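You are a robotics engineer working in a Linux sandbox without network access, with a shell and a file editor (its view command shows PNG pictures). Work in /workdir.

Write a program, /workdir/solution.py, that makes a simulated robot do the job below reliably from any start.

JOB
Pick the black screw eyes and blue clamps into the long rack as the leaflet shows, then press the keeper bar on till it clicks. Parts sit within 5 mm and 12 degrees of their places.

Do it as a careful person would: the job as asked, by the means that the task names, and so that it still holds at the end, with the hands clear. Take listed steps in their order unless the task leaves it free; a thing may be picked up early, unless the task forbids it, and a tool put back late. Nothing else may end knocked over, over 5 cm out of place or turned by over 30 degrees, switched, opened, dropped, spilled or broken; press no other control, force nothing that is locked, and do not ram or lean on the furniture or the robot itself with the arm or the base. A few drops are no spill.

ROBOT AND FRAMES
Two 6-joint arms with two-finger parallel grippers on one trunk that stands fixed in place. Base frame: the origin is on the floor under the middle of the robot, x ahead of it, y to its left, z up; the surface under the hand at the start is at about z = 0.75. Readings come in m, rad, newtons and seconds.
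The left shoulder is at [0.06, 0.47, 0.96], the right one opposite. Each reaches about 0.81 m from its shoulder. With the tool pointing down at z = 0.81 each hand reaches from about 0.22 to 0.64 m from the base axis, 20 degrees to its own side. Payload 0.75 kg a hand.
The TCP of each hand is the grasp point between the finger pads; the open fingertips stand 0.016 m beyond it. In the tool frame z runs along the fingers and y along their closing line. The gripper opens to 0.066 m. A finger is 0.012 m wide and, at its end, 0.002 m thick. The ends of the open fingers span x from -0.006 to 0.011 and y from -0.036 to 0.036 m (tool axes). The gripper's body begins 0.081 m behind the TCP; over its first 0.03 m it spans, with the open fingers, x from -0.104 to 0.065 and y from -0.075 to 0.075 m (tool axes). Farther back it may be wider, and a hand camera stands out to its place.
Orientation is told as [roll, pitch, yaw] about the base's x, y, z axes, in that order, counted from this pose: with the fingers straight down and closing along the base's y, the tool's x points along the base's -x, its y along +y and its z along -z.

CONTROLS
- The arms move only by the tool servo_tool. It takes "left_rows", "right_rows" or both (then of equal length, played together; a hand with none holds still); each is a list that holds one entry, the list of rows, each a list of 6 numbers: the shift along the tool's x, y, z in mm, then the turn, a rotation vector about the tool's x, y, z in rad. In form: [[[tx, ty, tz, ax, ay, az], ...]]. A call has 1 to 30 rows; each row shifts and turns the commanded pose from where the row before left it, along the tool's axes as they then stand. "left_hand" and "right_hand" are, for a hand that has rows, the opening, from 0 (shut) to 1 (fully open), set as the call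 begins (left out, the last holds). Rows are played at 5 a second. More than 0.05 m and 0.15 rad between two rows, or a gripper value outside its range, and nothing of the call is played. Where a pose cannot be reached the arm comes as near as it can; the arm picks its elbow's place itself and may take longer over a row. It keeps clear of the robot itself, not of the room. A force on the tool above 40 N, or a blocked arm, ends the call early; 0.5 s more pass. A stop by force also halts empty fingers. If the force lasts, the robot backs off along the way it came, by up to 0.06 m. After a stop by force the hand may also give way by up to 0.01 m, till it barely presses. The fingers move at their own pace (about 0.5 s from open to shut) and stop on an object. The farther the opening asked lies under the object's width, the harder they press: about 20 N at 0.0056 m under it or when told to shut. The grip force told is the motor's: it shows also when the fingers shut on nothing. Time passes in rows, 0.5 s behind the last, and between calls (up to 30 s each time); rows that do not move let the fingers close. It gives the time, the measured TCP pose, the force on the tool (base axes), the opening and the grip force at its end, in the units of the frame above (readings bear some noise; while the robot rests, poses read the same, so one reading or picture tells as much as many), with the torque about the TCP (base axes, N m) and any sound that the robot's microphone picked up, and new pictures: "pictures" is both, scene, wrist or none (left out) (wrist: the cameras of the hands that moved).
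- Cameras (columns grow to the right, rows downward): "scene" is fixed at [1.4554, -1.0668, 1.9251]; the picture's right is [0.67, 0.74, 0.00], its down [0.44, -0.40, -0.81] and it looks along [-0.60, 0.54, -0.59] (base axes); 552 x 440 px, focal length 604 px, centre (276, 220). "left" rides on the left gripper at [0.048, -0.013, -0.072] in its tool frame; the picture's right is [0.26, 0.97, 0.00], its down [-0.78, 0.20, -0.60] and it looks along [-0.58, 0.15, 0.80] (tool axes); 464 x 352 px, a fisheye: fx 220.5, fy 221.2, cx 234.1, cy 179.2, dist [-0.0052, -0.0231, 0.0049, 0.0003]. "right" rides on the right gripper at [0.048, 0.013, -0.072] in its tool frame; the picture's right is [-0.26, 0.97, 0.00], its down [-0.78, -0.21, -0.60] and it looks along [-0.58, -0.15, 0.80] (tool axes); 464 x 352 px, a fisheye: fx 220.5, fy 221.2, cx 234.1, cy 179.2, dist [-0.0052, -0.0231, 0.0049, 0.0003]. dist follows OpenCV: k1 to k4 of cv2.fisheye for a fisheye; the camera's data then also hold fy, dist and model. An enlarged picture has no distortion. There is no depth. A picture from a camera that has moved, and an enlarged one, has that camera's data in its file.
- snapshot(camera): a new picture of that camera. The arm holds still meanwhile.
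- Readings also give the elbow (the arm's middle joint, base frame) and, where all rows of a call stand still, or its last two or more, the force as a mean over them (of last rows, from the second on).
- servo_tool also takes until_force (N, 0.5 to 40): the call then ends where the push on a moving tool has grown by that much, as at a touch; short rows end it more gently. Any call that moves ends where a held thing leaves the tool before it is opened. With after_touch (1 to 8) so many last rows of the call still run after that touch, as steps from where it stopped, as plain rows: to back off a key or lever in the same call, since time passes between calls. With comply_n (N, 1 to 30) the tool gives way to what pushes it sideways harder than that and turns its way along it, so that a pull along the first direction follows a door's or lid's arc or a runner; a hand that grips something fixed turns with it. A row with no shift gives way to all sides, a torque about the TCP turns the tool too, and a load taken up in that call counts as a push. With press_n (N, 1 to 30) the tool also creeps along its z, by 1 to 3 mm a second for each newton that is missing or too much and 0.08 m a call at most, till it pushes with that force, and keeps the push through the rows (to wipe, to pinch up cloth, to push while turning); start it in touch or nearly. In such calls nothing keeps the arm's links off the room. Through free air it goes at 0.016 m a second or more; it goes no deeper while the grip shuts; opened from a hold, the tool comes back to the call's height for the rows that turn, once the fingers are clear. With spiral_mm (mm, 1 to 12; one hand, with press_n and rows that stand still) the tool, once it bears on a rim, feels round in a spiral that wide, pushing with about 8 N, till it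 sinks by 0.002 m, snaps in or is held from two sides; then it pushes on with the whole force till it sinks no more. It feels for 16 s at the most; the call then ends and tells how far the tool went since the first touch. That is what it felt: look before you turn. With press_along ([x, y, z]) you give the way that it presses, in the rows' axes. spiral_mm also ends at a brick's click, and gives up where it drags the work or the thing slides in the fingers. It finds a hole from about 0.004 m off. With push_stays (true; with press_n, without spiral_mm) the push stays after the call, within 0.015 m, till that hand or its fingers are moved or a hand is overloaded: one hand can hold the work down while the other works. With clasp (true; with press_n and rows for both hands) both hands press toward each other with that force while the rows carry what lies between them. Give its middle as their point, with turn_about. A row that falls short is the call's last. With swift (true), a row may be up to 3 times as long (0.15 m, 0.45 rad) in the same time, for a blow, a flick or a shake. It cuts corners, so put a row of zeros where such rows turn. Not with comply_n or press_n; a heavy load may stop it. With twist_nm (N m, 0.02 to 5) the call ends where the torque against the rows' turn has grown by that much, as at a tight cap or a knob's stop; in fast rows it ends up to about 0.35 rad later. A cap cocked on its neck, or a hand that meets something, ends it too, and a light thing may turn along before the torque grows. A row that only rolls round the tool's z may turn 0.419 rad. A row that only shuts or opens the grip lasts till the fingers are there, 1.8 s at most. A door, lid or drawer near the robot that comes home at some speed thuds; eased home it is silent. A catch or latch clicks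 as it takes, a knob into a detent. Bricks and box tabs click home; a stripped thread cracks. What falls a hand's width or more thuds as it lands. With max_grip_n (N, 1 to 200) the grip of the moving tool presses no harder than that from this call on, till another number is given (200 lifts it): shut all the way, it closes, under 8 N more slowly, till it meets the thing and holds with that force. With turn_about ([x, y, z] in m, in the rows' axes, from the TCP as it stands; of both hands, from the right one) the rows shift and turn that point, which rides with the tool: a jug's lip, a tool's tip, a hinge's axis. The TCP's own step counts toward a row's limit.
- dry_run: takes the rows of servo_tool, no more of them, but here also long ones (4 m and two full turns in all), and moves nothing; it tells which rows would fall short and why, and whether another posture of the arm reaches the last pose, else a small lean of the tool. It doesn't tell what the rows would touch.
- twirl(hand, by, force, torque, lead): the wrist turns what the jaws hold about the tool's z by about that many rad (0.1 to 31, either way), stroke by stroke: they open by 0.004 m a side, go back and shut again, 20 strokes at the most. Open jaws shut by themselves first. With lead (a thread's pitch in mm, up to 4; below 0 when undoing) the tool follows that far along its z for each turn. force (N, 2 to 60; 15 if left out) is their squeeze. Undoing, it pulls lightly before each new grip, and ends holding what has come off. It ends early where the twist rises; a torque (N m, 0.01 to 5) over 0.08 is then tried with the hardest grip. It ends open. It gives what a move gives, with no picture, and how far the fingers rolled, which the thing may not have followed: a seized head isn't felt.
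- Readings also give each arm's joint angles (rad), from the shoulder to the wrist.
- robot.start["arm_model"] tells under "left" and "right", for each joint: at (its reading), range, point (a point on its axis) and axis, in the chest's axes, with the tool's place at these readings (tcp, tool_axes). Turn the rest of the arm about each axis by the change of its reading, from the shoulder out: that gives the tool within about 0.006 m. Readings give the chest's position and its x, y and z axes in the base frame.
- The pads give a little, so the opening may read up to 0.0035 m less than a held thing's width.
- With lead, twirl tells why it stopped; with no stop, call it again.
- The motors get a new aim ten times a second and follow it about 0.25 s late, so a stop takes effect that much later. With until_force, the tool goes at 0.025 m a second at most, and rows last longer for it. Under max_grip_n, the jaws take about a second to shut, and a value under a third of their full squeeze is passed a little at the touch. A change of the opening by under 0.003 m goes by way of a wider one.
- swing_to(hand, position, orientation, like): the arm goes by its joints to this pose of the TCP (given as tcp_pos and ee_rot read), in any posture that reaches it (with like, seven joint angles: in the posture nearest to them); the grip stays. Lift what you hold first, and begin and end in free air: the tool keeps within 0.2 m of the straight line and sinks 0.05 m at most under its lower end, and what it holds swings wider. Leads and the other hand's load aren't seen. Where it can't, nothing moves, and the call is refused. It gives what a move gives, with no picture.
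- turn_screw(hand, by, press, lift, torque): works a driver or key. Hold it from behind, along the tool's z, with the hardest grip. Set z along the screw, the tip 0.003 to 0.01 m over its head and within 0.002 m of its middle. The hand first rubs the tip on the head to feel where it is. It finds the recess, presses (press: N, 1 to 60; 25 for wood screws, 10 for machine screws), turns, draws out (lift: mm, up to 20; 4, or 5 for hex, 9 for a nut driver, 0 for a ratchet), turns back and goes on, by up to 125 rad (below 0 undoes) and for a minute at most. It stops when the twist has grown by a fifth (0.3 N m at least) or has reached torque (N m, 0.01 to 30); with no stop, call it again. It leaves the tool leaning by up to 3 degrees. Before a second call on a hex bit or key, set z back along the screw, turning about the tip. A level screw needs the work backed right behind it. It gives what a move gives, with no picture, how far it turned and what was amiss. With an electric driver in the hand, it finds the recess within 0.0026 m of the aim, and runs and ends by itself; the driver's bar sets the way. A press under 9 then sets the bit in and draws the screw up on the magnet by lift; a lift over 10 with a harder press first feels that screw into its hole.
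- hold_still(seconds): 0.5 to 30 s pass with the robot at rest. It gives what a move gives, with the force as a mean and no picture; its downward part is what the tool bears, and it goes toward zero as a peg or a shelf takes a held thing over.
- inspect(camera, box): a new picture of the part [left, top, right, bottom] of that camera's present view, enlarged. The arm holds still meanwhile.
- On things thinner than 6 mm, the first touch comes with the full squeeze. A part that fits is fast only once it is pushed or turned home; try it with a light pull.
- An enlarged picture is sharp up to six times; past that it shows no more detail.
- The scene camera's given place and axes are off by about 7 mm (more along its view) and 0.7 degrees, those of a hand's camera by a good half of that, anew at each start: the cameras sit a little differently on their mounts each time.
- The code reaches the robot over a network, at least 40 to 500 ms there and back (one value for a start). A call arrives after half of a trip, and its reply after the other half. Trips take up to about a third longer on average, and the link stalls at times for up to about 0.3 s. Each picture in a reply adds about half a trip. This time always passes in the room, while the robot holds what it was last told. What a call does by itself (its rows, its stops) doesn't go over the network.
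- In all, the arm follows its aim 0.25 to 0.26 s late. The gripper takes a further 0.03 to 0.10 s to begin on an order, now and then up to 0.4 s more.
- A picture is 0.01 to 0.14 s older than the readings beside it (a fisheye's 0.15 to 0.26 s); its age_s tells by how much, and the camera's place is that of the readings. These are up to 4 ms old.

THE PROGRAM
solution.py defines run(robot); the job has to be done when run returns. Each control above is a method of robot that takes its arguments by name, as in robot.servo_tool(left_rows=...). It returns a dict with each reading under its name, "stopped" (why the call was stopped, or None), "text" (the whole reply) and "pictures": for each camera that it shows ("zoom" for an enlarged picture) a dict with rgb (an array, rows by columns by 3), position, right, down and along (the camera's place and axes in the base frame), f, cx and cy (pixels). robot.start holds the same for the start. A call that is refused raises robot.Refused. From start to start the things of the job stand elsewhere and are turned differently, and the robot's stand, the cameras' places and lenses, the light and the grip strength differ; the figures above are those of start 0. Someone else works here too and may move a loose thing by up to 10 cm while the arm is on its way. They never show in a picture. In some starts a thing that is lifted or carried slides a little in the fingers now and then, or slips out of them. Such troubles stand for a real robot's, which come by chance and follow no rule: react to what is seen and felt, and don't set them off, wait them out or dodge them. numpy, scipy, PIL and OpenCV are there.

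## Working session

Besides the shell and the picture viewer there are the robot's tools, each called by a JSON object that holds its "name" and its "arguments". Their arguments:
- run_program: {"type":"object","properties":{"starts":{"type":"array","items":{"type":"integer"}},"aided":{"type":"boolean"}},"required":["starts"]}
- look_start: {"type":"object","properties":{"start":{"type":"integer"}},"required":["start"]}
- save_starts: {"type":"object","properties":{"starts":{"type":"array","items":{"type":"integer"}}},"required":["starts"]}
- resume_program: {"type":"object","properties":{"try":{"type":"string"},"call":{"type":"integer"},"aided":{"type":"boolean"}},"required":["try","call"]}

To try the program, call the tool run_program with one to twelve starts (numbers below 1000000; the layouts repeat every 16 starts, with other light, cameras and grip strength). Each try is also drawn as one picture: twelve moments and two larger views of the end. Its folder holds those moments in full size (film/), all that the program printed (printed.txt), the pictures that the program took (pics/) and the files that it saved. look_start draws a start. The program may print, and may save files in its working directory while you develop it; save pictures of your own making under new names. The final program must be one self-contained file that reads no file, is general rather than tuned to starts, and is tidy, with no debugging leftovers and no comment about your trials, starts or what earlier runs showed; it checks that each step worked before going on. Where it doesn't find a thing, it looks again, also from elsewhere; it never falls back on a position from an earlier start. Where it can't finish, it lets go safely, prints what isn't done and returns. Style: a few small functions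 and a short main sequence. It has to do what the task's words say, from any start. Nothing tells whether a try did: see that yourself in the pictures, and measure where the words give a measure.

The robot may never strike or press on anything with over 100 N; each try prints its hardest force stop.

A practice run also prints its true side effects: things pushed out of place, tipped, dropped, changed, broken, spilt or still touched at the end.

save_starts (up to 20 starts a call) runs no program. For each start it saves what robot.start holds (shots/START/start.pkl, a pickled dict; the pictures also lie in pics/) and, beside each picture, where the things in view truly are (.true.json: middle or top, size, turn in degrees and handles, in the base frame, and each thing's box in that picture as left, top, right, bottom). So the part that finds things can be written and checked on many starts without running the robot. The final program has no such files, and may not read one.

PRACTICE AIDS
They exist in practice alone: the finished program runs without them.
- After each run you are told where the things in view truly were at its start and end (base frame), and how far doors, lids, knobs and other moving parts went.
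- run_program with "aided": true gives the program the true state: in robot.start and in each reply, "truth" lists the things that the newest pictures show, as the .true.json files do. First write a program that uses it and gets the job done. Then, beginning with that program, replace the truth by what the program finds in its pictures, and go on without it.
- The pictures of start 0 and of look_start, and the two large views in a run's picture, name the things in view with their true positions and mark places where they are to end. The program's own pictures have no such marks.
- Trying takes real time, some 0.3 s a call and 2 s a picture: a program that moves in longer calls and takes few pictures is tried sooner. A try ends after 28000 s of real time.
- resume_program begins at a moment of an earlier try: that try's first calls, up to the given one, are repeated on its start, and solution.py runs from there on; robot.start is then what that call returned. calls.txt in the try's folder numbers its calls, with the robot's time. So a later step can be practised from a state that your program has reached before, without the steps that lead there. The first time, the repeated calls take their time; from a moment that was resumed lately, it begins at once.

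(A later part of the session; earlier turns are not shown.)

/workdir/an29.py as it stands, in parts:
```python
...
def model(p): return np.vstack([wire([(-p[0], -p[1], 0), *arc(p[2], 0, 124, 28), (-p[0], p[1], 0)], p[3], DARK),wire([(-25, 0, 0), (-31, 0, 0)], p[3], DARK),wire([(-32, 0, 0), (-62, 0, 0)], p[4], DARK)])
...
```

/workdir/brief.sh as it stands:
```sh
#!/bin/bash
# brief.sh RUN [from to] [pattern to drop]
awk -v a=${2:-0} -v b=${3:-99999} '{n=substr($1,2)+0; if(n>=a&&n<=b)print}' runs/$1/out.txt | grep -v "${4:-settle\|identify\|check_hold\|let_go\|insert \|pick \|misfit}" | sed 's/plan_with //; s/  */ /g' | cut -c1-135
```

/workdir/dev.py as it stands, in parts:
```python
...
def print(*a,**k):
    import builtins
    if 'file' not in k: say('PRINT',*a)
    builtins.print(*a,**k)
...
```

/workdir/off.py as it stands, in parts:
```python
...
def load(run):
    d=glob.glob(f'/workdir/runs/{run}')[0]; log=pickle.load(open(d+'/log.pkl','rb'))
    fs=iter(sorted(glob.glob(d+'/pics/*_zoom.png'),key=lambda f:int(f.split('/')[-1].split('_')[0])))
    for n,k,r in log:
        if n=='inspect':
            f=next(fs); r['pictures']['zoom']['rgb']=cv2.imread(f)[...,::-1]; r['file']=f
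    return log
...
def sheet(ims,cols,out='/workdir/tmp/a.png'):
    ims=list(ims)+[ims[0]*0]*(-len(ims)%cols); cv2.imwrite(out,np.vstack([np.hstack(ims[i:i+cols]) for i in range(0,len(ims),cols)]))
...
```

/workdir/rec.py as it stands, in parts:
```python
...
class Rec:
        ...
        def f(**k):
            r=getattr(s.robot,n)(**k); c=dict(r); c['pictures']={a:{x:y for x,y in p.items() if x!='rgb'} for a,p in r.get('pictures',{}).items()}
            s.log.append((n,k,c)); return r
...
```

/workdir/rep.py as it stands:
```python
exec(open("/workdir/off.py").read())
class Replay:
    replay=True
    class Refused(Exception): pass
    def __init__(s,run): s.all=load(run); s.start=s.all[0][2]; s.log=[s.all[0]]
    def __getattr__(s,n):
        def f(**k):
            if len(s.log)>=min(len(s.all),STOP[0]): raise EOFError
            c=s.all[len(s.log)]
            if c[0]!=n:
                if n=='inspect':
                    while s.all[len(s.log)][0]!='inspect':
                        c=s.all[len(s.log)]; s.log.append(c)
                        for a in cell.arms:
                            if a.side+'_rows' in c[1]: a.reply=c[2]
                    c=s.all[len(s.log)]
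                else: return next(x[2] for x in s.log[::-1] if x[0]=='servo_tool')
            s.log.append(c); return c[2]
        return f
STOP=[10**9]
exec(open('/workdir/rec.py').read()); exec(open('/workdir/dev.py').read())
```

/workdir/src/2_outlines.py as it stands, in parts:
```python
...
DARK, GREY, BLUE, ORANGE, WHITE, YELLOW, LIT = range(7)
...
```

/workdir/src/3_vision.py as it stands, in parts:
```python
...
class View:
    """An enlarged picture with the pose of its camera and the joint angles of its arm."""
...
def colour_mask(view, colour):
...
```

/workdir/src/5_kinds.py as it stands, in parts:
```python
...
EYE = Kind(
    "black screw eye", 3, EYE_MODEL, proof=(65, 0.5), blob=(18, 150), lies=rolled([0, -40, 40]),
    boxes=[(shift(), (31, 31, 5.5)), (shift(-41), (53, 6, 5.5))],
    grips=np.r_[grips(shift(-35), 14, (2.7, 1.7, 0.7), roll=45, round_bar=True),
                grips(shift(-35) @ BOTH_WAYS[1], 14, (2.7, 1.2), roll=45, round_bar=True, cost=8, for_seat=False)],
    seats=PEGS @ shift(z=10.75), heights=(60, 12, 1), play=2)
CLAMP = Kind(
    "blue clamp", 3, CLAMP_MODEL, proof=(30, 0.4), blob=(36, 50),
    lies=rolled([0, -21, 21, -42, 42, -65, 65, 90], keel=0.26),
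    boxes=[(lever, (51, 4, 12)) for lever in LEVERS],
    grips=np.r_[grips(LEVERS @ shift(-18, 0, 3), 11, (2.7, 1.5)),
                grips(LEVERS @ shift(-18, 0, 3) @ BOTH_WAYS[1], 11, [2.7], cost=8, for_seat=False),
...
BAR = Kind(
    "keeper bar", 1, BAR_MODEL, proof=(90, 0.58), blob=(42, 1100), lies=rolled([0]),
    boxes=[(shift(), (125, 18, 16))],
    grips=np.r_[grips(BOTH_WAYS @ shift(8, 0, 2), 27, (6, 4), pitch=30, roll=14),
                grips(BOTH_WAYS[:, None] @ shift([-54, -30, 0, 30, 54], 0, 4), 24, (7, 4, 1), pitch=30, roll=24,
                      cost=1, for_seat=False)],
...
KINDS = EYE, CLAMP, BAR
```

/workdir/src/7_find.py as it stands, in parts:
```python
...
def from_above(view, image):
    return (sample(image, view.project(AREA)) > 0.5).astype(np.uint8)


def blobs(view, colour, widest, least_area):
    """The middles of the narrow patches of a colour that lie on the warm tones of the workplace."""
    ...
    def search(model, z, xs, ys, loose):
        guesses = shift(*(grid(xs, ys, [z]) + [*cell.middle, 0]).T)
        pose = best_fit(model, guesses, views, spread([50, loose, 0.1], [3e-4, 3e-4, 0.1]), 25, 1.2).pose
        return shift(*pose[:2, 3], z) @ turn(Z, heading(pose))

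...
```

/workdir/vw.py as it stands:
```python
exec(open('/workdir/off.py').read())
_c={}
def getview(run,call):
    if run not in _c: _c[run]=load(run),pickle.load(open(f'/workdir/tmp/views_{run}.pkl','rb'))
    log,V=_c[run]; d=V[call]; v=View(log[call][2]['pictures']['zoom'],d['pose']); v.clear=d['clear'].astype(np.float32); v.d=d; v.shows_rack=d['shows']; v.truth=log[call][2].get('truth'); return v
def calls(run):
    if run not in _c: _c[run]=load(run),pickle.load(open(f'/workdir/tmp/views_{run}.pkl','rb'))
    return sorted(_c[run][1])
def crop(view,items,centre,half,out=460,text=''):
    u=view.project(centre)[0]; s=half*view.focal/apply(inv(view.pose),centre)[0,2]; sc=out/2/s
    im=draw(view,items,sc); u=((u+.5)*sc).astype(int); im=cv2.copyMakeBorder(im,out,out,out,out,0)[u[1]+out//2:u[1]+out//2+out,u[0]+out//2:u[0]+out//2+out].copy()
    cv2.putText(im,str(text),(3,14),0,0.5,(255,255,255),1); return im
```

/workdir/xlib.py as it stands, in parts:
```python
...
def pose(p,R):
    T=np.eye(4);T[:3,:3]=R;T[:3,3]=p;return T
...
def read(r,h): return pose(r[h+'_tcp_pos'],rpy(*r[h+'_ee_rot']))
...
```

```bash
cd /workdir && ./brief.sh 021_start46 40 75 zzzz; echo; ./brief.sh 021_start46 150 330 "settle\|check_hold\|misfit\|let_go\|insert \|pick " | head -80; python - <<'E'
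import pickle
log=pickle.load(open('runs/021_start46/log.pkl','rb'))
for t in log[0][2]['truth']: print({k:v for k,v in t.items() if k not in('box','handles')})
E
```

```text
[45] survey
[48] identify bar [456. -80.9 764. ] ok <451.7 -76.2 773.5|90.6 0.0 0.0> plain n156/156 s0.99/0.99 
[49] identify clamp [261. 92.6 764. ] ok <261.1 89.1 764.1|-148.2 0.0 -0.0> plain n72/73 s0.94/0.97 
[50] identify clamp [ 269.8 -178.3 764. ] ok <267.7 -176.3 764.8|88.3 -0.0 -0.0> plain n63/64 s0.90/0.89 
[51] identify eye [302.8 -23. 764. ] ok <299.3 -29.7 760.4|-120.1 -0.0 0.0> plain n99/101 s0.79/0.81 
[52] identify eye [331.4 296.5 764. ] ok <331.2 312.1 753.6|92.5 15.9 3.2> FREE n77/119 s0.62/0.97 
[55] identify bar [215.8 163.5 764. ] NO <224.7 136.5 763.6|-90.2 -0.0 -0.0> plain n63/64 s0.44/0.45 
[56] identify clamp [ 269. -157.7 764. ] ok <268.4 -177.0 763.7|88.4 0.0 0.0> plain n62/61 s0.91/0.88 
[57] identify eye [217.1 270.3 764. ] NO <231.9 315.0 778.2|90.5 -4.6 89.8> FREE n19/49 s0.15/0.51 
[65] identify clamp [ 327.5 -232.9 764. ] ok <328.0 -234.2 760.5|-46.6 0.0 0.0> plain n52/66 s0.91/0.92 
[66] identify eye [ 265.6 -402. 764. ] NO <278.6 -444.1 768.3|-76.0 4.4 -39.5> FREE n9/10 s0.07/0.08 
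[69] identify eye [ 270.3 -395.5 764. ] NO <278.1 -410.1 766.2|97.9 0.5 -40.8> FREE n4/11 s0.03/0.09 
[69] find_furniture leaflet<373.5 -573.1 752.0|5.0 0.0 0.0> pad<366.9 1.6 740.0|0.6 0.0 0.0> foam<729.8 -178.1 760.0|0.1 0.0 0.0> 
[72] identify eye [425. 44.8 777.8] NO <456.8 32.3 780.1|91.2 0.4 40.0> FREE n7/8 s0.06/0.07 
[73] identify eye [424.6 91.8 777.8] NO <412.2 64.8 777.8|0.0 0.0 0.0> plain n0/0 s0.00/0.00 
[74] identify eye [424.2 138.7 777.8] NO <437.4 138.8 778.5|-169.5 0.3 39.7> FREE n0/1 s0.00/0.01 
[74] transfer eye<299.3 -29.7 760.4|-120.1 -0.0 0.0>

[155] identify clamp [ 322.7 -224. 764. ] ok <328.8 -234.7 760.4|-46.6 0.0 0.0> plain n51/52 s0.91/0.91 
[156] identify eye [ 265.8 -409.4 764. ] NO <276.0 -442.5 767.7|-92.6 -3.4 -0.1> FREE n9/12 s0.07/0.10 
[157] identify eye [ 311. -233.2 764. ] NO <314.0 -222.9 770.7|139.6 0.0 -0.0> plain n26/27 s0.21/0.22 
[160] identify eye [ 269.5 -401.3 764. ] NO <270.8 -385.2 764.1|89.6 1.3 2.3> FREE n12/17 s0.10/0.14 
[160] find_furniture leaflet<373.9 -573.4 752.0|4.9 0.0 0.0> pad<367.0 0.7 740.0|0.5 0.0 0.0> foam<730.1 -179.9 760.0|-0.2 0.0 0.0> 
[163] identify eye [425.4 138.5 777.8] NO <455.3 117.7 777.1|32.4 -0.0 0.0> plain n22/20 s0.17/0.16 
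[163] PRINT Setback: no loose black screw eye is in sight.
[163] free_hands
[168] find_rack <415.1 3.7 767.0|0.5 0.0 0.0>n492 s0.86 
[168] survey
[171] identify bar [457.6 -81.7 764. ] ok <452.1 -76.8 773.2|90.5 0.0 -0.0> plain n197/198 s0.99/0.99 
[172] identify clamp [260.1 93.5 764. ] ok <261.8 89.1 763.3|-148.3 0.0 -0.0> plain n75/85 s0.97/0.97 
[173] identify clamp [ 268.7 -178.2 764. ] ok <268.1 -176.1 765.4|88.0 -0.0 0.0> plain n62/63 s0.91/0.91 
[174] identify eye [222.3 246.4 764. ] NO <235.0 250.5 763.6|-90.7 -0.8 78.6> FREE n19/40 s0.15/0.48 
[177] identify eye [213.1 232.3 764. ] NO <232.3 242.8 752.0|-91.1 4.7 85.0> FREE n10/43 s0.08/0.49 
[178] identify eye [ 459.8 -108.2 764. ] NO <465.2 -92.5 768.0|88.2 5.7 62.6> FREE n13/38 s0.10/0.40 
[181] identify clamp [245.9 75.6 764. ] ok <263.0 86.9 763.2|-148.2 -0.0 -0.0> plain n81/81 s0.81/0.83 
[182] identify eye [211.5 408.5 764. ] NO <242.8 434.2 762.5|61.5 -5.5 -34.7> FREE n20/24 s0.17/0.19 
[183] identify eye [222. 310.6 764. ] NO <232.9 288.1 748.0|-90.2 4.4 94.2> FREE n11/43 s0.09/0.51 
[186] identify eye [456.8 -50.9 764. ] NO <456.9 -37.3 758.1|103.9 5.2 28.8> FREE n13/21 s0.10/0.17 
[190] identify clamp [ 328.3 -231.7 764. ] ok <329.2 -234.7 761.3|-46.4 0.0 0.0> plain n53/68 s0.91/0.92 
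[191] identify eye [ 269.8 -400.1 764. ] NO <278.4 -444.2 765.0|-91.3 -0.0 0.0> plain n16/18 s0.13/0.15 
[193] find_furniture leaflet<375.5 -573.2 752.0|5.2 0.0 0.0> pad<367.6 1.3 740.0|0.6 0.0 0.0> foam<730.1 -178.7 760.0|0.0 0.0 0.0> 
[196] identify eye [424.5 138.8 777.8] NO <412.6 105.0 774.2|-178.5 -0.0 0.0> plain n37/37 s0.29/0.29 
[196] PRINT Setback: no loose black screw eye is in sight.
[196] free_hands
[201] find_rack <415.6 3.3 767.0|0.5 0.0 0.0>n491 s0.85 
[201] calibrate R
[214] calibrate L
[228] survey
[231] identify bar [458.5 -81.6 764. ] ok <452.3 -77.4 773.5|90.5 0.0 -0.0> plain n195/196 s0.99/0.99 
[232] identify clamp [261.7 92.4 764. ] ok <262.6 88.4 761.8|-148.4 0.0 -0.0> plain n88/90 s0.97/0.97 
[233] identify clamp [ 269.9 -176.5 764. ] ok <268.5 -177.7 764.1|88.0 0.0 0.0> plain n40/60 s0.88/0.92 
[236] identify bar [218. 166.1 764. ] NO <223.0 157.1 763.0|-90.1 0.0 -0.0> plain n62/63 s0.44/0.43 
[237] identify clamp [ 270.3 -158.5 764. ] ok <269.6 -177.1 764.6|88.5 -0.0 0.0> plain n50/60 s0.89/0.86 
[238] identify clamp [ 316. -235.1 764. ] ok <328.7 -236.2 766.1|-46.5 0.0 0.0> plain n46/47 s0.94/0.96 
[239] identify eye [219.3 201.2 764. ] NO <228.5 235.1 777.7|91.0 -5.0 83.0> FREE n14/44 s0.12/0.48 
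[244] identify eye [454.8 -41.4 764. ] NO <450.1 -35.3 758.6|89.3 -0.0 0.0> plain n29/31 s0.24/0.25 
[248] identify eye [ 264.7 -405. 764. ] NO <278.5 -438.8 763.6|-68.2 -7.9 -61.0> FREE n13/20 s0.10/0.17 
[251] identify eye [ 268.2 -402.2 764. ] NO <275.5 -437.3 765.5|-83.1 3.5 47.6> FREE n11/14 s0.09/0.12 
[251] find_furniture leaflet<371.4 -573.9 752.0|4.6 0.0 0.0> pad<366.8 1.3 740.0|0.4 0.0 0.0> foam<729.9 -178.4 760.0|0.1 0.0 0.0> 
[254] identify eye [424.9 138.5 777.8] NO <413.7 98.5 778.8|-161.3 -1.3 63.6> FREE n23/28 s0.18/0.24 
[254] PRINT Setback: no loose black screw eye is in sight.
[254] free_hands
[259] find_rack <414.4 3.0 767.0|0.6 0.0 0.0>n492 s0.86 
[259] calibrate R
[272] calibrate L
[286] survey
[289] identify bar [455.1 -84.1 764. ] ok <451.4 -76.8 773.3|90.4 0.0 0.0> plain n155/156 s0.99/0.99 
[290] identify clamp [260.3 92.4 764. ] ok <261.3 88.9 764.4|-148.3 0.0 -0.0> plain n70/68 s0.93/0.95 
[291] identify clamp [ 267.3 -157.7 764. ] ok <267.3 -176.8 764.5|88.2 0.0 -0.0> plain n62/62 s0.89/0.88 
[294] identify bar [214.4 160.3 764. ] NO <224.8 133.3 762.4|-90.2 -0.0 -0.0> plain n62/62 s0.44/0.44 
[295] identify clamp [ 268.4 -157.4 764. ] ok <267.8 -176.3 763.6|88.3 0.0 0.0> plain n60/62 s0.88/0.90 
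[296] identify eye [213.9 263.3 764. ] NO <231.8 266.7 763.8|-90.9 -0.4 89.3> FREE n20/45 s0.16/0.51 
[304] identify clamp [ 322.2 -231.2 764. ] ok <325.6 -234.5 761.1|-46.9 0.0 0.0> plain n67/70 s0.94/0.96 
[305] identify eye [ 264.3 -401.7 764. ] NO <266.5 -384.2 764.0|105.6 -0.8 -0.0> FREE n8/11 s0.06/0.09 
[308] identify eye [ 270.6 -392.4 764. ] NO <263.4 -383.6 762.4|105.5 -0.9 -1.1> FREE n11/13 s0.09/0.11 
[308] find_furniture leaflet<372.7 -572.8 752.0|5.5 0.0 0.0> pad<365.9 1.4 740.0|0.3 0.0 0.0> foam<729.0 -178.2 760.0|0.1 0.0 0.0> 
[311] identify eye [423.4 138.9 777.8] NO <454.2 117.7 775.7|32.1 -0.0 0.0> plain n21/22 s0.17/0.17 
[311] PRINT Setback: no loose black screw eye is in sight.
[311] free_hands
[316] find_rack <413.0 3.9 767.0|0.6 0.0 0.0>n242 s0.41 
[316] calibrate R
[329] calibrate L
{'name': 'peg rack', 'centre': [0.421, 0.005, 0.789], 'size': [0.33, 0.1, 0.056], 'yaw': -89.0, 'tilt': 0, 'foot_top_z': [0.761, 0.817]}
{'name': 'black screw eye', 'centre': [0.339, 0.288, 0.763], 'size': [0.085, 0.036, 0.009], 'yaw': -88.0, 'tilt': 15, 'foot_top_z': [0.747, 0.779]}
{'name': 'black screw eye', 'centre': [0.414, 0.281, 0.764], 'size': [0.085, 0.036, 0.009], 'yaw': 109.0, 'tilt': 0, 'foot_top_z': [0.76, 0.769]}
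{'name': 'black screw eye', 'centre': [0.319, -0.006, 0.764], 'size': [0.085, 0.036, 0.009], 'yaw': 60.0, 'tilt': 0, 'foot_top_z': [0.76, 0.769]}
{'name': 'blue spring clamp', 'centre': [0.267, -0.175, 0.767], 'size': [0.051, 0.017, 0.012], 'yaw': 88.0, 'tilt': 0, 'foot_top_z': [0.761, 0.773]}
{'name': 'blue spring clamp', 'centre': [0.273, 0.083, 0.767], 'size': [0.051, 0.017, 0.012], 'yaw': -148.0, 'tilt': 0, 'foot_top_z': [0.761, 0.773]}
{'name': 'blue spring clamp', 'centre': [0.341, -0.228, 0.767], 'size': [0.051, 0.017, 0.012], 'yaw': -47.0, 'tilt': 0, 'foot_top_z': [0.761, 0.773]}
{'name': 'keeper bar', 'centre': [0.459, -0.075, 0.775], 'size': [0.125, 0.018, 0.016], 'yaw': -89.0, 'tilt': 0, 'foot_top_z': [0.767, 0.783]}
{'name': 'clamp lever', 'centre': [0.33, -0.24, 0.767], 'moves': 'turns', 'axis': [0.0, 0.0, -1.0], 'pivot': [0.337, -0.237, 0.767], 'now': -0.0, 'shut_open': [0.0, 27.0]}
{'name': 'clamp lever', 'centre': [0.283, -0.174, 0.767], 'moves': 'turns', 'axis': [0.0, 0.0, -1.0], 'pivot': [0.275, -0.171, 0.767], 'now': -0.0, 'shut_open': [0.0, 27.0]}
{'name': 'clamp lever', 'centre': [0.264, 0.096, 0.767], 'moves': 'turns', 'axis': [0.0, 0.0, -1.0], 'pivot': [0.266, 0.088, 0.767], 'now': -0.0, 'shut_open': [0.0, 27.0]}
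{'name': 'test pad', 'centre': [0.373, 0.004, 0.755], 'size': [0.56, 0.22, 0.011], 'yaw': -89.0, 'tilt': 0, 'foot_top_z': [0.75, 0.761]}
{'name': 'screw eye', 'centre': [0.696, -0.267, 0.793], 'size': [0.085, 0.036, 0.009], 'yaw': -75.0, 'tilt': 0, 'foot_top_z': [0.789, 0.798]}
{'name': 'spring clamp', 'centre': [0.697, -0.16, 0.796], 'size': [0.051, 0.017, 0.012], 'yaw': 60.0, 'tilt': 0, 'foot_top_z': [0.79, 0.802]}
{'name': 'clamp lever', 'centre': [0.712, -0.167, 0.796], 'moves': 'turns', 'axis': [0.0, 0.0, -1.0], 'pivot': [0.707, -0.161, 0.796], 'now': -0.0, 'shut_open': [0.0, 27.0]}
{'name': 'rack leaflet', 'centre': [0.383, -0.575, 0.883], 'size': [0.42, 0.193, 0.265], 'yaw': -85.0, 'tilt': 0, 'foot_top_z': [0.75, 1.015]}
```

```bash
cd /workdir && cat > an45.py <<'E'
exec(open('vw.py').read())
run='021_start46'
log=load(run)
ims=[]
for c in calls(run):
    if not 45<c<70: continue
    v=getview(run,c)
    if log[c-1][0]!='servo_tool': continue
    print(c, v.pose[:3,3].round(), round(v.focal), [b.round()[:2].tolist() for b in blobs(v,DARK,*EYE.blob)])
    ims.append(crop(v,[],np.array([400,281,764.]),110,text=c))
    mask, ground = (from_above(v, colour_mask(v, shade)) for shade in (DARK, LIT))
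    im=np.dstack([mask*255,ground*128,from_above(v,v.clear)*90]).astype(np.uint8)
    i,j=int((400-150)/1.5),int((281+450)/1.5)
    ims.append(cv2.resize(im[i-73:i+73,j-73:j+73][::-1,::-1],(460,460),interpolation=0))
sheet(ims,4)
E
grep -n "def sheet" -A8 off.py; python an45.py
```

```text
19:def sheet(ims,cols,out='/workdir/tmp/a.png'):
20-    ims=list(ims)+[ims[0]*0]*(-len(ims)%cols); cv2.imwrite(out,np.vstack([np.hstack(ims[i:i+cols]) for i in range(0,len(ims),cols)]))
21-def show(T): return np.r_[T[:3,3],Rotation.from_matrix(T[:3,:3]).as_euler('ZYX',degrees=True)].round(1)
47 [ 348.   91. 1164.] 237 [[265.0, 92.0], [269.0, -176.0], [303.0, -23.0], [331.0, 297.0], [456.0, -81.0]]
54 [ 237.   89. 1160.] 235 [[217.0, 270.0], [269.0, -179.0], [326.0, -237.0]]
59 [ 239.  271. 1171.] 243 []
61 [ 352.  267. 1162.] 247 [[262.0, 88.0]]
64 [ 232. -259. 1168.] 249 [[255.0, 92.0], [268.0, -186.0], [266.0, -402.0], [305.0, -18.0], [319.0, -225.0], [459.0, -70.0], [509.0, 166.0]]
68 [ 343. -260. 1171.] 249 [[267.0, -184.0], [270.0, -396.0], [307.0, -16.0], [456.0, -69.0]]Traceback (most recent call last):
  File "/workdir/an45.py", line 15, in <module>
    sheet(ims,4)
    ~~~~~^^^^^^^
  File "<string>", line 20, in sheet
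    return _nx.concatenate(arrs, 0, dtype=dtype, casting=casting)
           ~~~~~~~~~~~~~~~^^^^^^^^^^^^^^^^^^^^^^^^^^^^^^^^^^^^^^^
ValueError: all the input array dimensions except for the concatenation axis must match exactly, but along dimension 1, the array at index 0 has size 1840 and the array at index 2 has size 1766
```

```bash
cd /workdir && sed -i 's/^sheet(ims,4)/sheet([cv2.resize(i,(400,400)) for i in ims[:8]],4)/' an45.py && python an45.py >/dev/null
```

```text
(no output)
```

View /workdir/tmp/a.png

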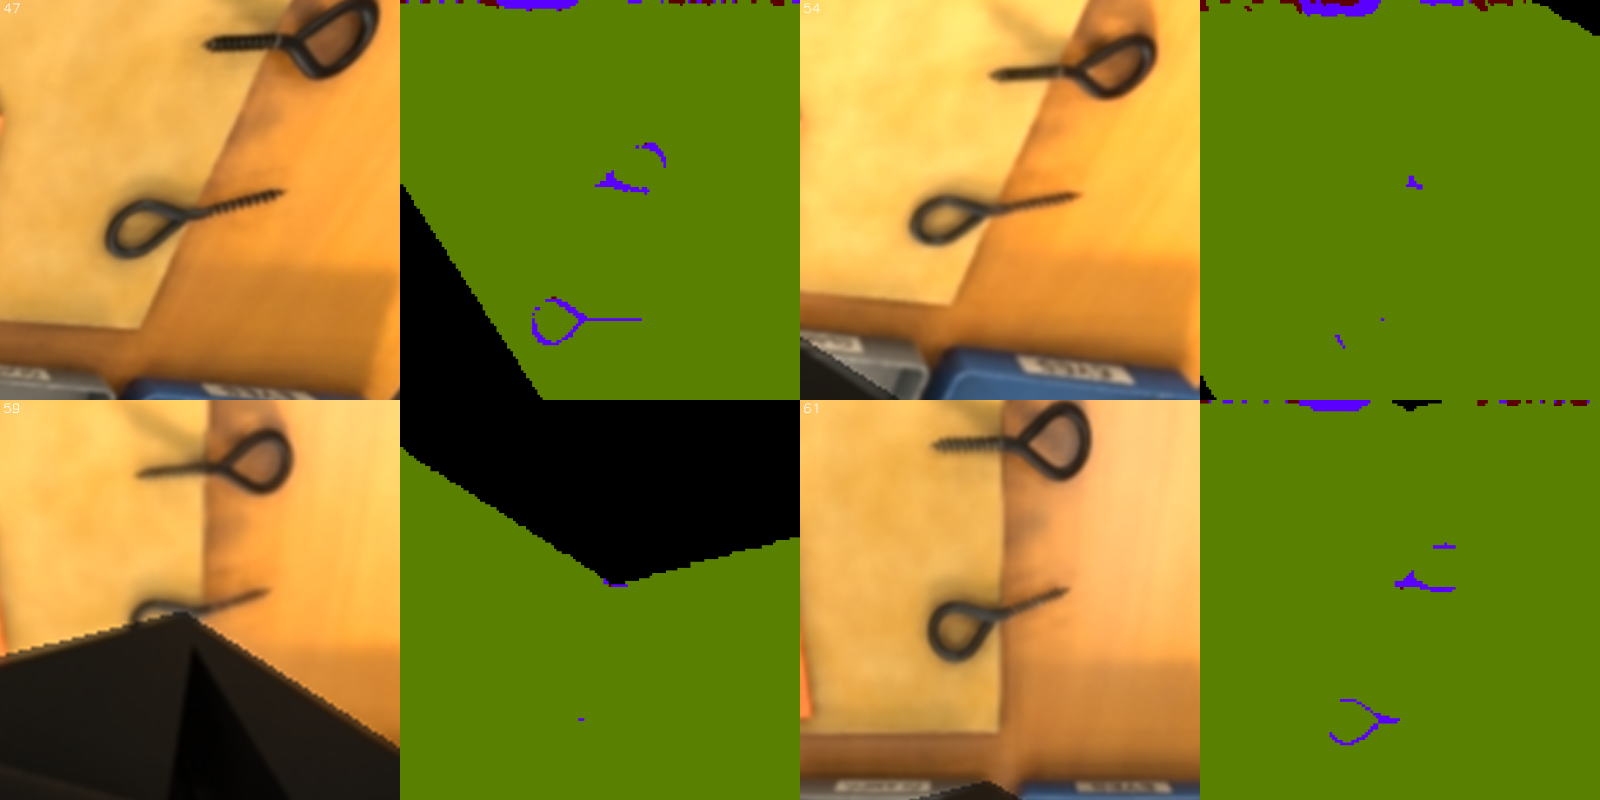

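```bash
cd /workdir && cat an19.py; cat off.py; ls tmp/views_*; for r in runs/021_*; do echo -n "$r "; grep -m1 "transfer" $r/out.txt | cut -d' ' -f1; done
```

```text
exec(open('rep.py').read())
run_name=sys.argv[1]; STOP[0]=int(sys.argv[2])
VIEWS={}
_look=Cell.look
def look(self,arm,points,margin):
    v=_look(self,arm,points,margin); VIEWS[len(_robot[0].log)-1]=dict(pose=v.pose.copy(),clear=v.clear.astype(bool),tool=arm.tool,rack=self.rack,shows=v.shows_rack,side=arm.side,width=arm.width,hold=arm.hold,things=[(t.kind.name,t.pose.copy(),t is arm.load) for t in self.things],state=self.state.copy(),cov=self.covariance.copy(),furn=dict(self.furniture),angles=arm.angles); return v
Cell.look=look
dev(Replay(run_name),_run,'tmp/rep.txt')
pickle.dump(VIEWS,open(f'tmp/views_{run_name}.pkl','wb'))
import glob,pickle,sys,os
for f in sorted(glob.glob(os.environ.get('SRC','/workdir/src')+'/*.py')): exec(compile(open(f).read(),f,'exec'))
np.set_printoptions(suppress=True,linewidth=220,precision=2)
def load(run):
    d=glob.glob(f'/workdir/runs/{run}')[0]; log=pickle.load(open(d+'/log.pkl','rb'))
    fs=iter(sorted(glob.glob(d+'/pics/*_zoom.png'),key=lambda f:int(f.split('/')[-1].split('_')[0])))
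    for n,k,r in log:
        if n=='inspect':
            f=next(fs); r['pictures']['zoom']['rgb']=cv2.imread(f)[...,::-1]; r['file']=f
    return log
def draw(view,items,sc=1.0,text=''):
    im=cv2.resize(np.clip(view.rgb[...,::-1]*(0.6+0.6*view.clear[...,None]),0,255).astype(np.uint8),None,fx=sc,fy=sc,interpolation=cv2.INTER_CUBIC)
    for model,T in items:
        P,N,kind=outline(model,T,view); e=find_edges(model,T,view,1.5)
        for u,g in zip(view.project(P) if len(P) else [],np.abs(e[:,6])<np.hypot(e[:,7],0.35)):
            cv2.circle(im,tuple(np.round(((u+0.5)*sc-0.5)*16).astype(int).tolist()),12,(0,255,0) if g else (255,0,255),-1,cv2.LINE_AA,4)
    cv2.putText(im,str(text),(3,14),0,0.5,(255,255,255),1)
    return im
def sheet(ims,cols,out='/workdir/tmp/a.png'):
    ims=list(ims)+[ims[0]*0]*(-len(ims)%cols); cv2.imwrite(out,np.vstack([np.hstack(ims[i:i+cols]) for i in range(0,len(ims),cols)]))
def show(T): return np.r_[T[:3,3],Rotation.from_matrix(T[:3,:3]).as_euler('ZYX',degrees=True)].round(1)
tmp/views_019_start1.pkl
tmp/views_019_start3.pkl
tmp/views_019_start8.pkl
tmp/views_020_start17.pkl
tmp/views_020_start19.pkl
tmp/views_020_start20.pkl
tmp/views_020_start23.pkl
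tmp/views_020_start24.pkl
tmp/views_020_start26.pkl
tmp/views_020_start27.pkl
tmp/views_020_start28.pkl
tmp/views_021_start35.pkl
tmp/views_021_start39.pkl
tmp/views_021_start41.pkl
tmp/views_021_start46.pkl
tmp/views_021_start47.pkl
runs/021_start32 [71]
runs/021_start34 [66]
runs/021_start35 [71]
runs/021_start37 [73]
runs/021_start38 [68]
runs/021_start39 [80]
runs/021_start41 [71]
runs/021_start45 [69]
runs/021_start46 [74]
runs/021_start47 [68]
runs/021_start51 [70]
runs/021_start55 [68]
```

```bash
cd /workdir && export OMP_NUM_THREADS=1 && time (for s in 32 34 37 38 45 51 55; do echo 021_start$s; done | xargs -P2 -I{} python an19.py {} 2000); ls tmp/views_021*
```

```text
The rack is filled and the keeper bar is on.
The rack is filled and the keeper bar is on.
The rack is filled and the keeper bar is on.
Setback: the right arm was stopped: stopped in row 20 (right hand): the held thing left the tool; the commanded pose is now the measured one.
The rack is filled and the keeper bar is on.
The rack is filled and the keeper bar is on.
The rack is filled and the keeper bar is on.
The rack is filled and the keeper bar is on.
tmp/views_021_start32.pkl
tmp/views_021_start34.pkl
tmp/views_021_start35.pkl
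tmp/views_021_start37.pkl
tmp/views_021_start38.pkl
tmp/views_021_start39.pkl
tmp/views_021_start41.pkl
tmp/views_021_start45.pkl
tmp/views_021_start46.pkl
tmp/views_021_start47.pkl
tmp/views_021_start51.pkl
tmp/views_021_start55.pkl
real	2m34.164s
user	4m41.171s
sys	0m4.154s
```

```bash
cd /workdir && cat > an46.py <<'E'
exec(open('vw.py').read())
import re
runs=sorted(f[10:-4] for f in glob.glob('tmp/views_0*.pkl'))
DATA=[]
for run in runs:
    log=load(run); txt=open(f'runs/{run}/out.txt').read()
    a=int(re.search(r'\[(\d+)\] survey',txt).group(1)); b=int(re.search(r'\[(\d+)\] transfer',txt).group(1))
    true=[]
    for n,k,r in log[:b]:
        for t in r.get('truth') or []:
            kind={'black screw eye':EYE,'blue spring clamp':CLAMP,'keeper bar':BAR}.get(t['name'])
            p=np.array(t['centre'])*1000
            if kind and not any(k is kind and norm(p-q)<10 for k,q in true): true.append((kind,p))
    vs=[(c,getview(run,c)) for c in calls(run) if a<c<b and log[c-1][0]=='servo_tool']
    vs=[(c,v) for c,v in vs if v.pose[2,3]>1080]
    DATA.append((run,[(k.name,p) for k,p in true],[(c,log[c][2]['pictures']['zoom'],v.pose,v.clear>0.5,v.d['rack']) for c,v in vs]))
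    _c.clear()
pickle.dump(DATA,open('tmp/surveys.pkl','wb')); print([(r,len(t),len(v)) for r,t,v in DATA])
E
python an46.py
cat > an47.py <<'E'
exec(open('off.py').read())
DATA=pickle.load(open('tmp/surveys.pkl','rb'))
K={k.name:k for k in KINDS}
def evaluate(name):
    hits={k:[] for k in K}; false={k:0 for k in K}; low=[]
    for run,true,vs in DATA:
        n=[0]*len(true)
        for c,pic,pose,clear,rack in vs:
            v=View(pic,pose); v.clear=clear.astype(np.float32)
            for kind in KINDS:
                got=set()
                for s in blobs(v,kind.model[0,11],*kind.blob):
                    if not(abs(s[Y]-v.pose[Y,3])<300 and s[X]<rack[0,3]+190): continue
                    near=[i for i,(k,p) in enumerate(true) if norm((p-s)[:2])<(30 if k!='keeper bar' else 40)]
                    got|={i for i in near if true[i][0]==kind.name}
                    if not near: false[kind.name]+=1
                for i in got: n[i]+=1
        for (k,p),m in zip(true,n):
            hits[k].append(m)
            if m<2: low.append(f'{run[1:3]}/{run[9:]} {k.split()[-1]}{p[:2].round().astype(int)}x{m}')
    print(name,{k.split()[-1]:(np.bincount(h,minlength=6).tolist(),false[k]) for k,h in hits.items()}); print('   ',*low)
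if __name__=='__main__' and len(sys.argv)==1: evaluate('now')
E
time python an47.py
```

```text
[('019_start1', 7, 6), ('019_start3', 7, 6), ('019_start8', 7, 6), ('020_start17', 7, 6), ('020_start19', 7, 6), ('020_start20', 7, 5), ('020_start23', 7, 6), ('020_start24', 7, 6), ('020_start26', 7, 5), ('020_start27', 7, 6), ('020_start28', 7, 5), ('021_start32', 7, 5), ('021_start34', 7, 5), ('021_start35', 7, 6), ('021_start37', 7, 6), ('021_start38', 7, 6), ('021_start39', 7, 6), ('021_start41', 7, 6), ('021_start45', 7, 5), ('021_start46', 7, 6), ('021_start47', 7, 6), ('021_start51', 7, 6), ('021_start55', 7, 6)]
now {'eye': ([2, 4, 11, 17, 35, 0], 58), 'clamp': ([0, 4, 12, 16, 33, 4], 1), 'bar': ([0, 1, 5, 9, 8, 0], 14)}
    20/23 eye[384 273]x0 20/28 bar[575  50]x1 21/34 clamp[ 533 -224]x1 21/35 eye[327 477]x1 21/39 eye[384 273]x1 21/39 clamp[ 342 -289]x1 21/41 clamp[487 -86]x1 21/45 clamp[ 415 -194]x1 21/46 eye[339 288]x1 21/46 eye[414 281]x0 21/51 eye[327 477]x1
real	0m20.742s
user	0m17.760s
sys	0m3.039s
```

```bash
cd /workdir && cat > an48.py <<'E'
import sys; sys.argv.append('x')
exec(open('an47.py').read())
old=colour_mask
def make(a,b,c=0,sz=31):
    def cm(view,colour):
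        red, green, blue = view.rgb.transpose(2, 0, 1)
        warmth=red-blue
        around=cv2.morphologyEx(warmth,cv2.MORPH_CLOSE,np.ones((sz,sz)))
        if colour==DARK: return ((warmth<np.maximum(np.maximum(0.3*red,a*around),18))&(blue<red+25)&(red<b))*view.clear
        if colour==BLUE and c: return (blue>np.maximum(c[0]*red,red+c[1]))*view.clear
        return old(view,colour)
    return cm
for args in eval(sys.argv[1]):
    colour_mask=make(*args); evaluate(args)
E
export OMP_NUM_THREADS=1; python an48.py "[(.35,115,(1.2,10)),(.45,130,(1.1,6))]" > tmp/o1 & python an48.py "[(.4,150,(1.15,8)),(.55,150,(1.,4))]"; wait; cat tmp/o1
```

```text
(0.4, 150, (1.15, 8)) {'eye': ([0, 0, 6, 17, 42, 4], 53), 'clamp': ([0, 4, 10, 17, 34, 4], 1), 'bar': ([0, 1, 4, 10, 8, 0], 15)}
    20/28 clamp[366 -98]x1 20/28 bar[575  50]x1 21/34 clamp[ 533 -224]x1 21/41 clamp[487 -86]x1 21/45 clamp[ 415 -194]x1
(0.55, 150, (1.0, 4)) {'eye': ([0, 2, 6, 16, 41, 4], 97), 'clamp': ([0, 4, 10, 17, 34, 4], 1), 'bar': ([0, 1, 6, 9, 7, 0], 36)}
    20/27 eye[268 -15]x1 20/28 clamp[366 -98]x1 20/28 bar[575  50]x1 21/34 clamp[ 533 -224]x1 21/39 eye[295 161]x1 21/41 clamp[487 -86]x1 21/45 clamp[ 415 -194]x1
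(0.35, 115, (1.2, 10)) {'eye': ([0, 0, 6, 18, 41, 4], 39), 'clamp': ([0, 4, 11, 17, 33, 4], 1), 'bar': ([0, 1, 4, 10, 8, 0], 15)}
    20/28 clamp[366 -98]x1 20/28 bar[575  50]x1 21/34 clamp[ 533 -224]x1 21/41 clamp[487 -86]x1 21/45 clamp[ 415 -194]x1
(0.45, 130, (1.1, 6)) {'eye': ([0, 0, 6, 17, 42, 4], 33), 'clamp': ([0, 4, 10, 17, 34, 4], 1), 'bar': ([0, 1, 4, 11, 7, 0], 17)}
    20/28 clamp[366 -98]x1 20/28 bar[575  50]x1 21/34 clamp[ 533 -224]x1 21/41 clamp[487 -86]x1 21/45 clamp[ 415 -194]x1
```

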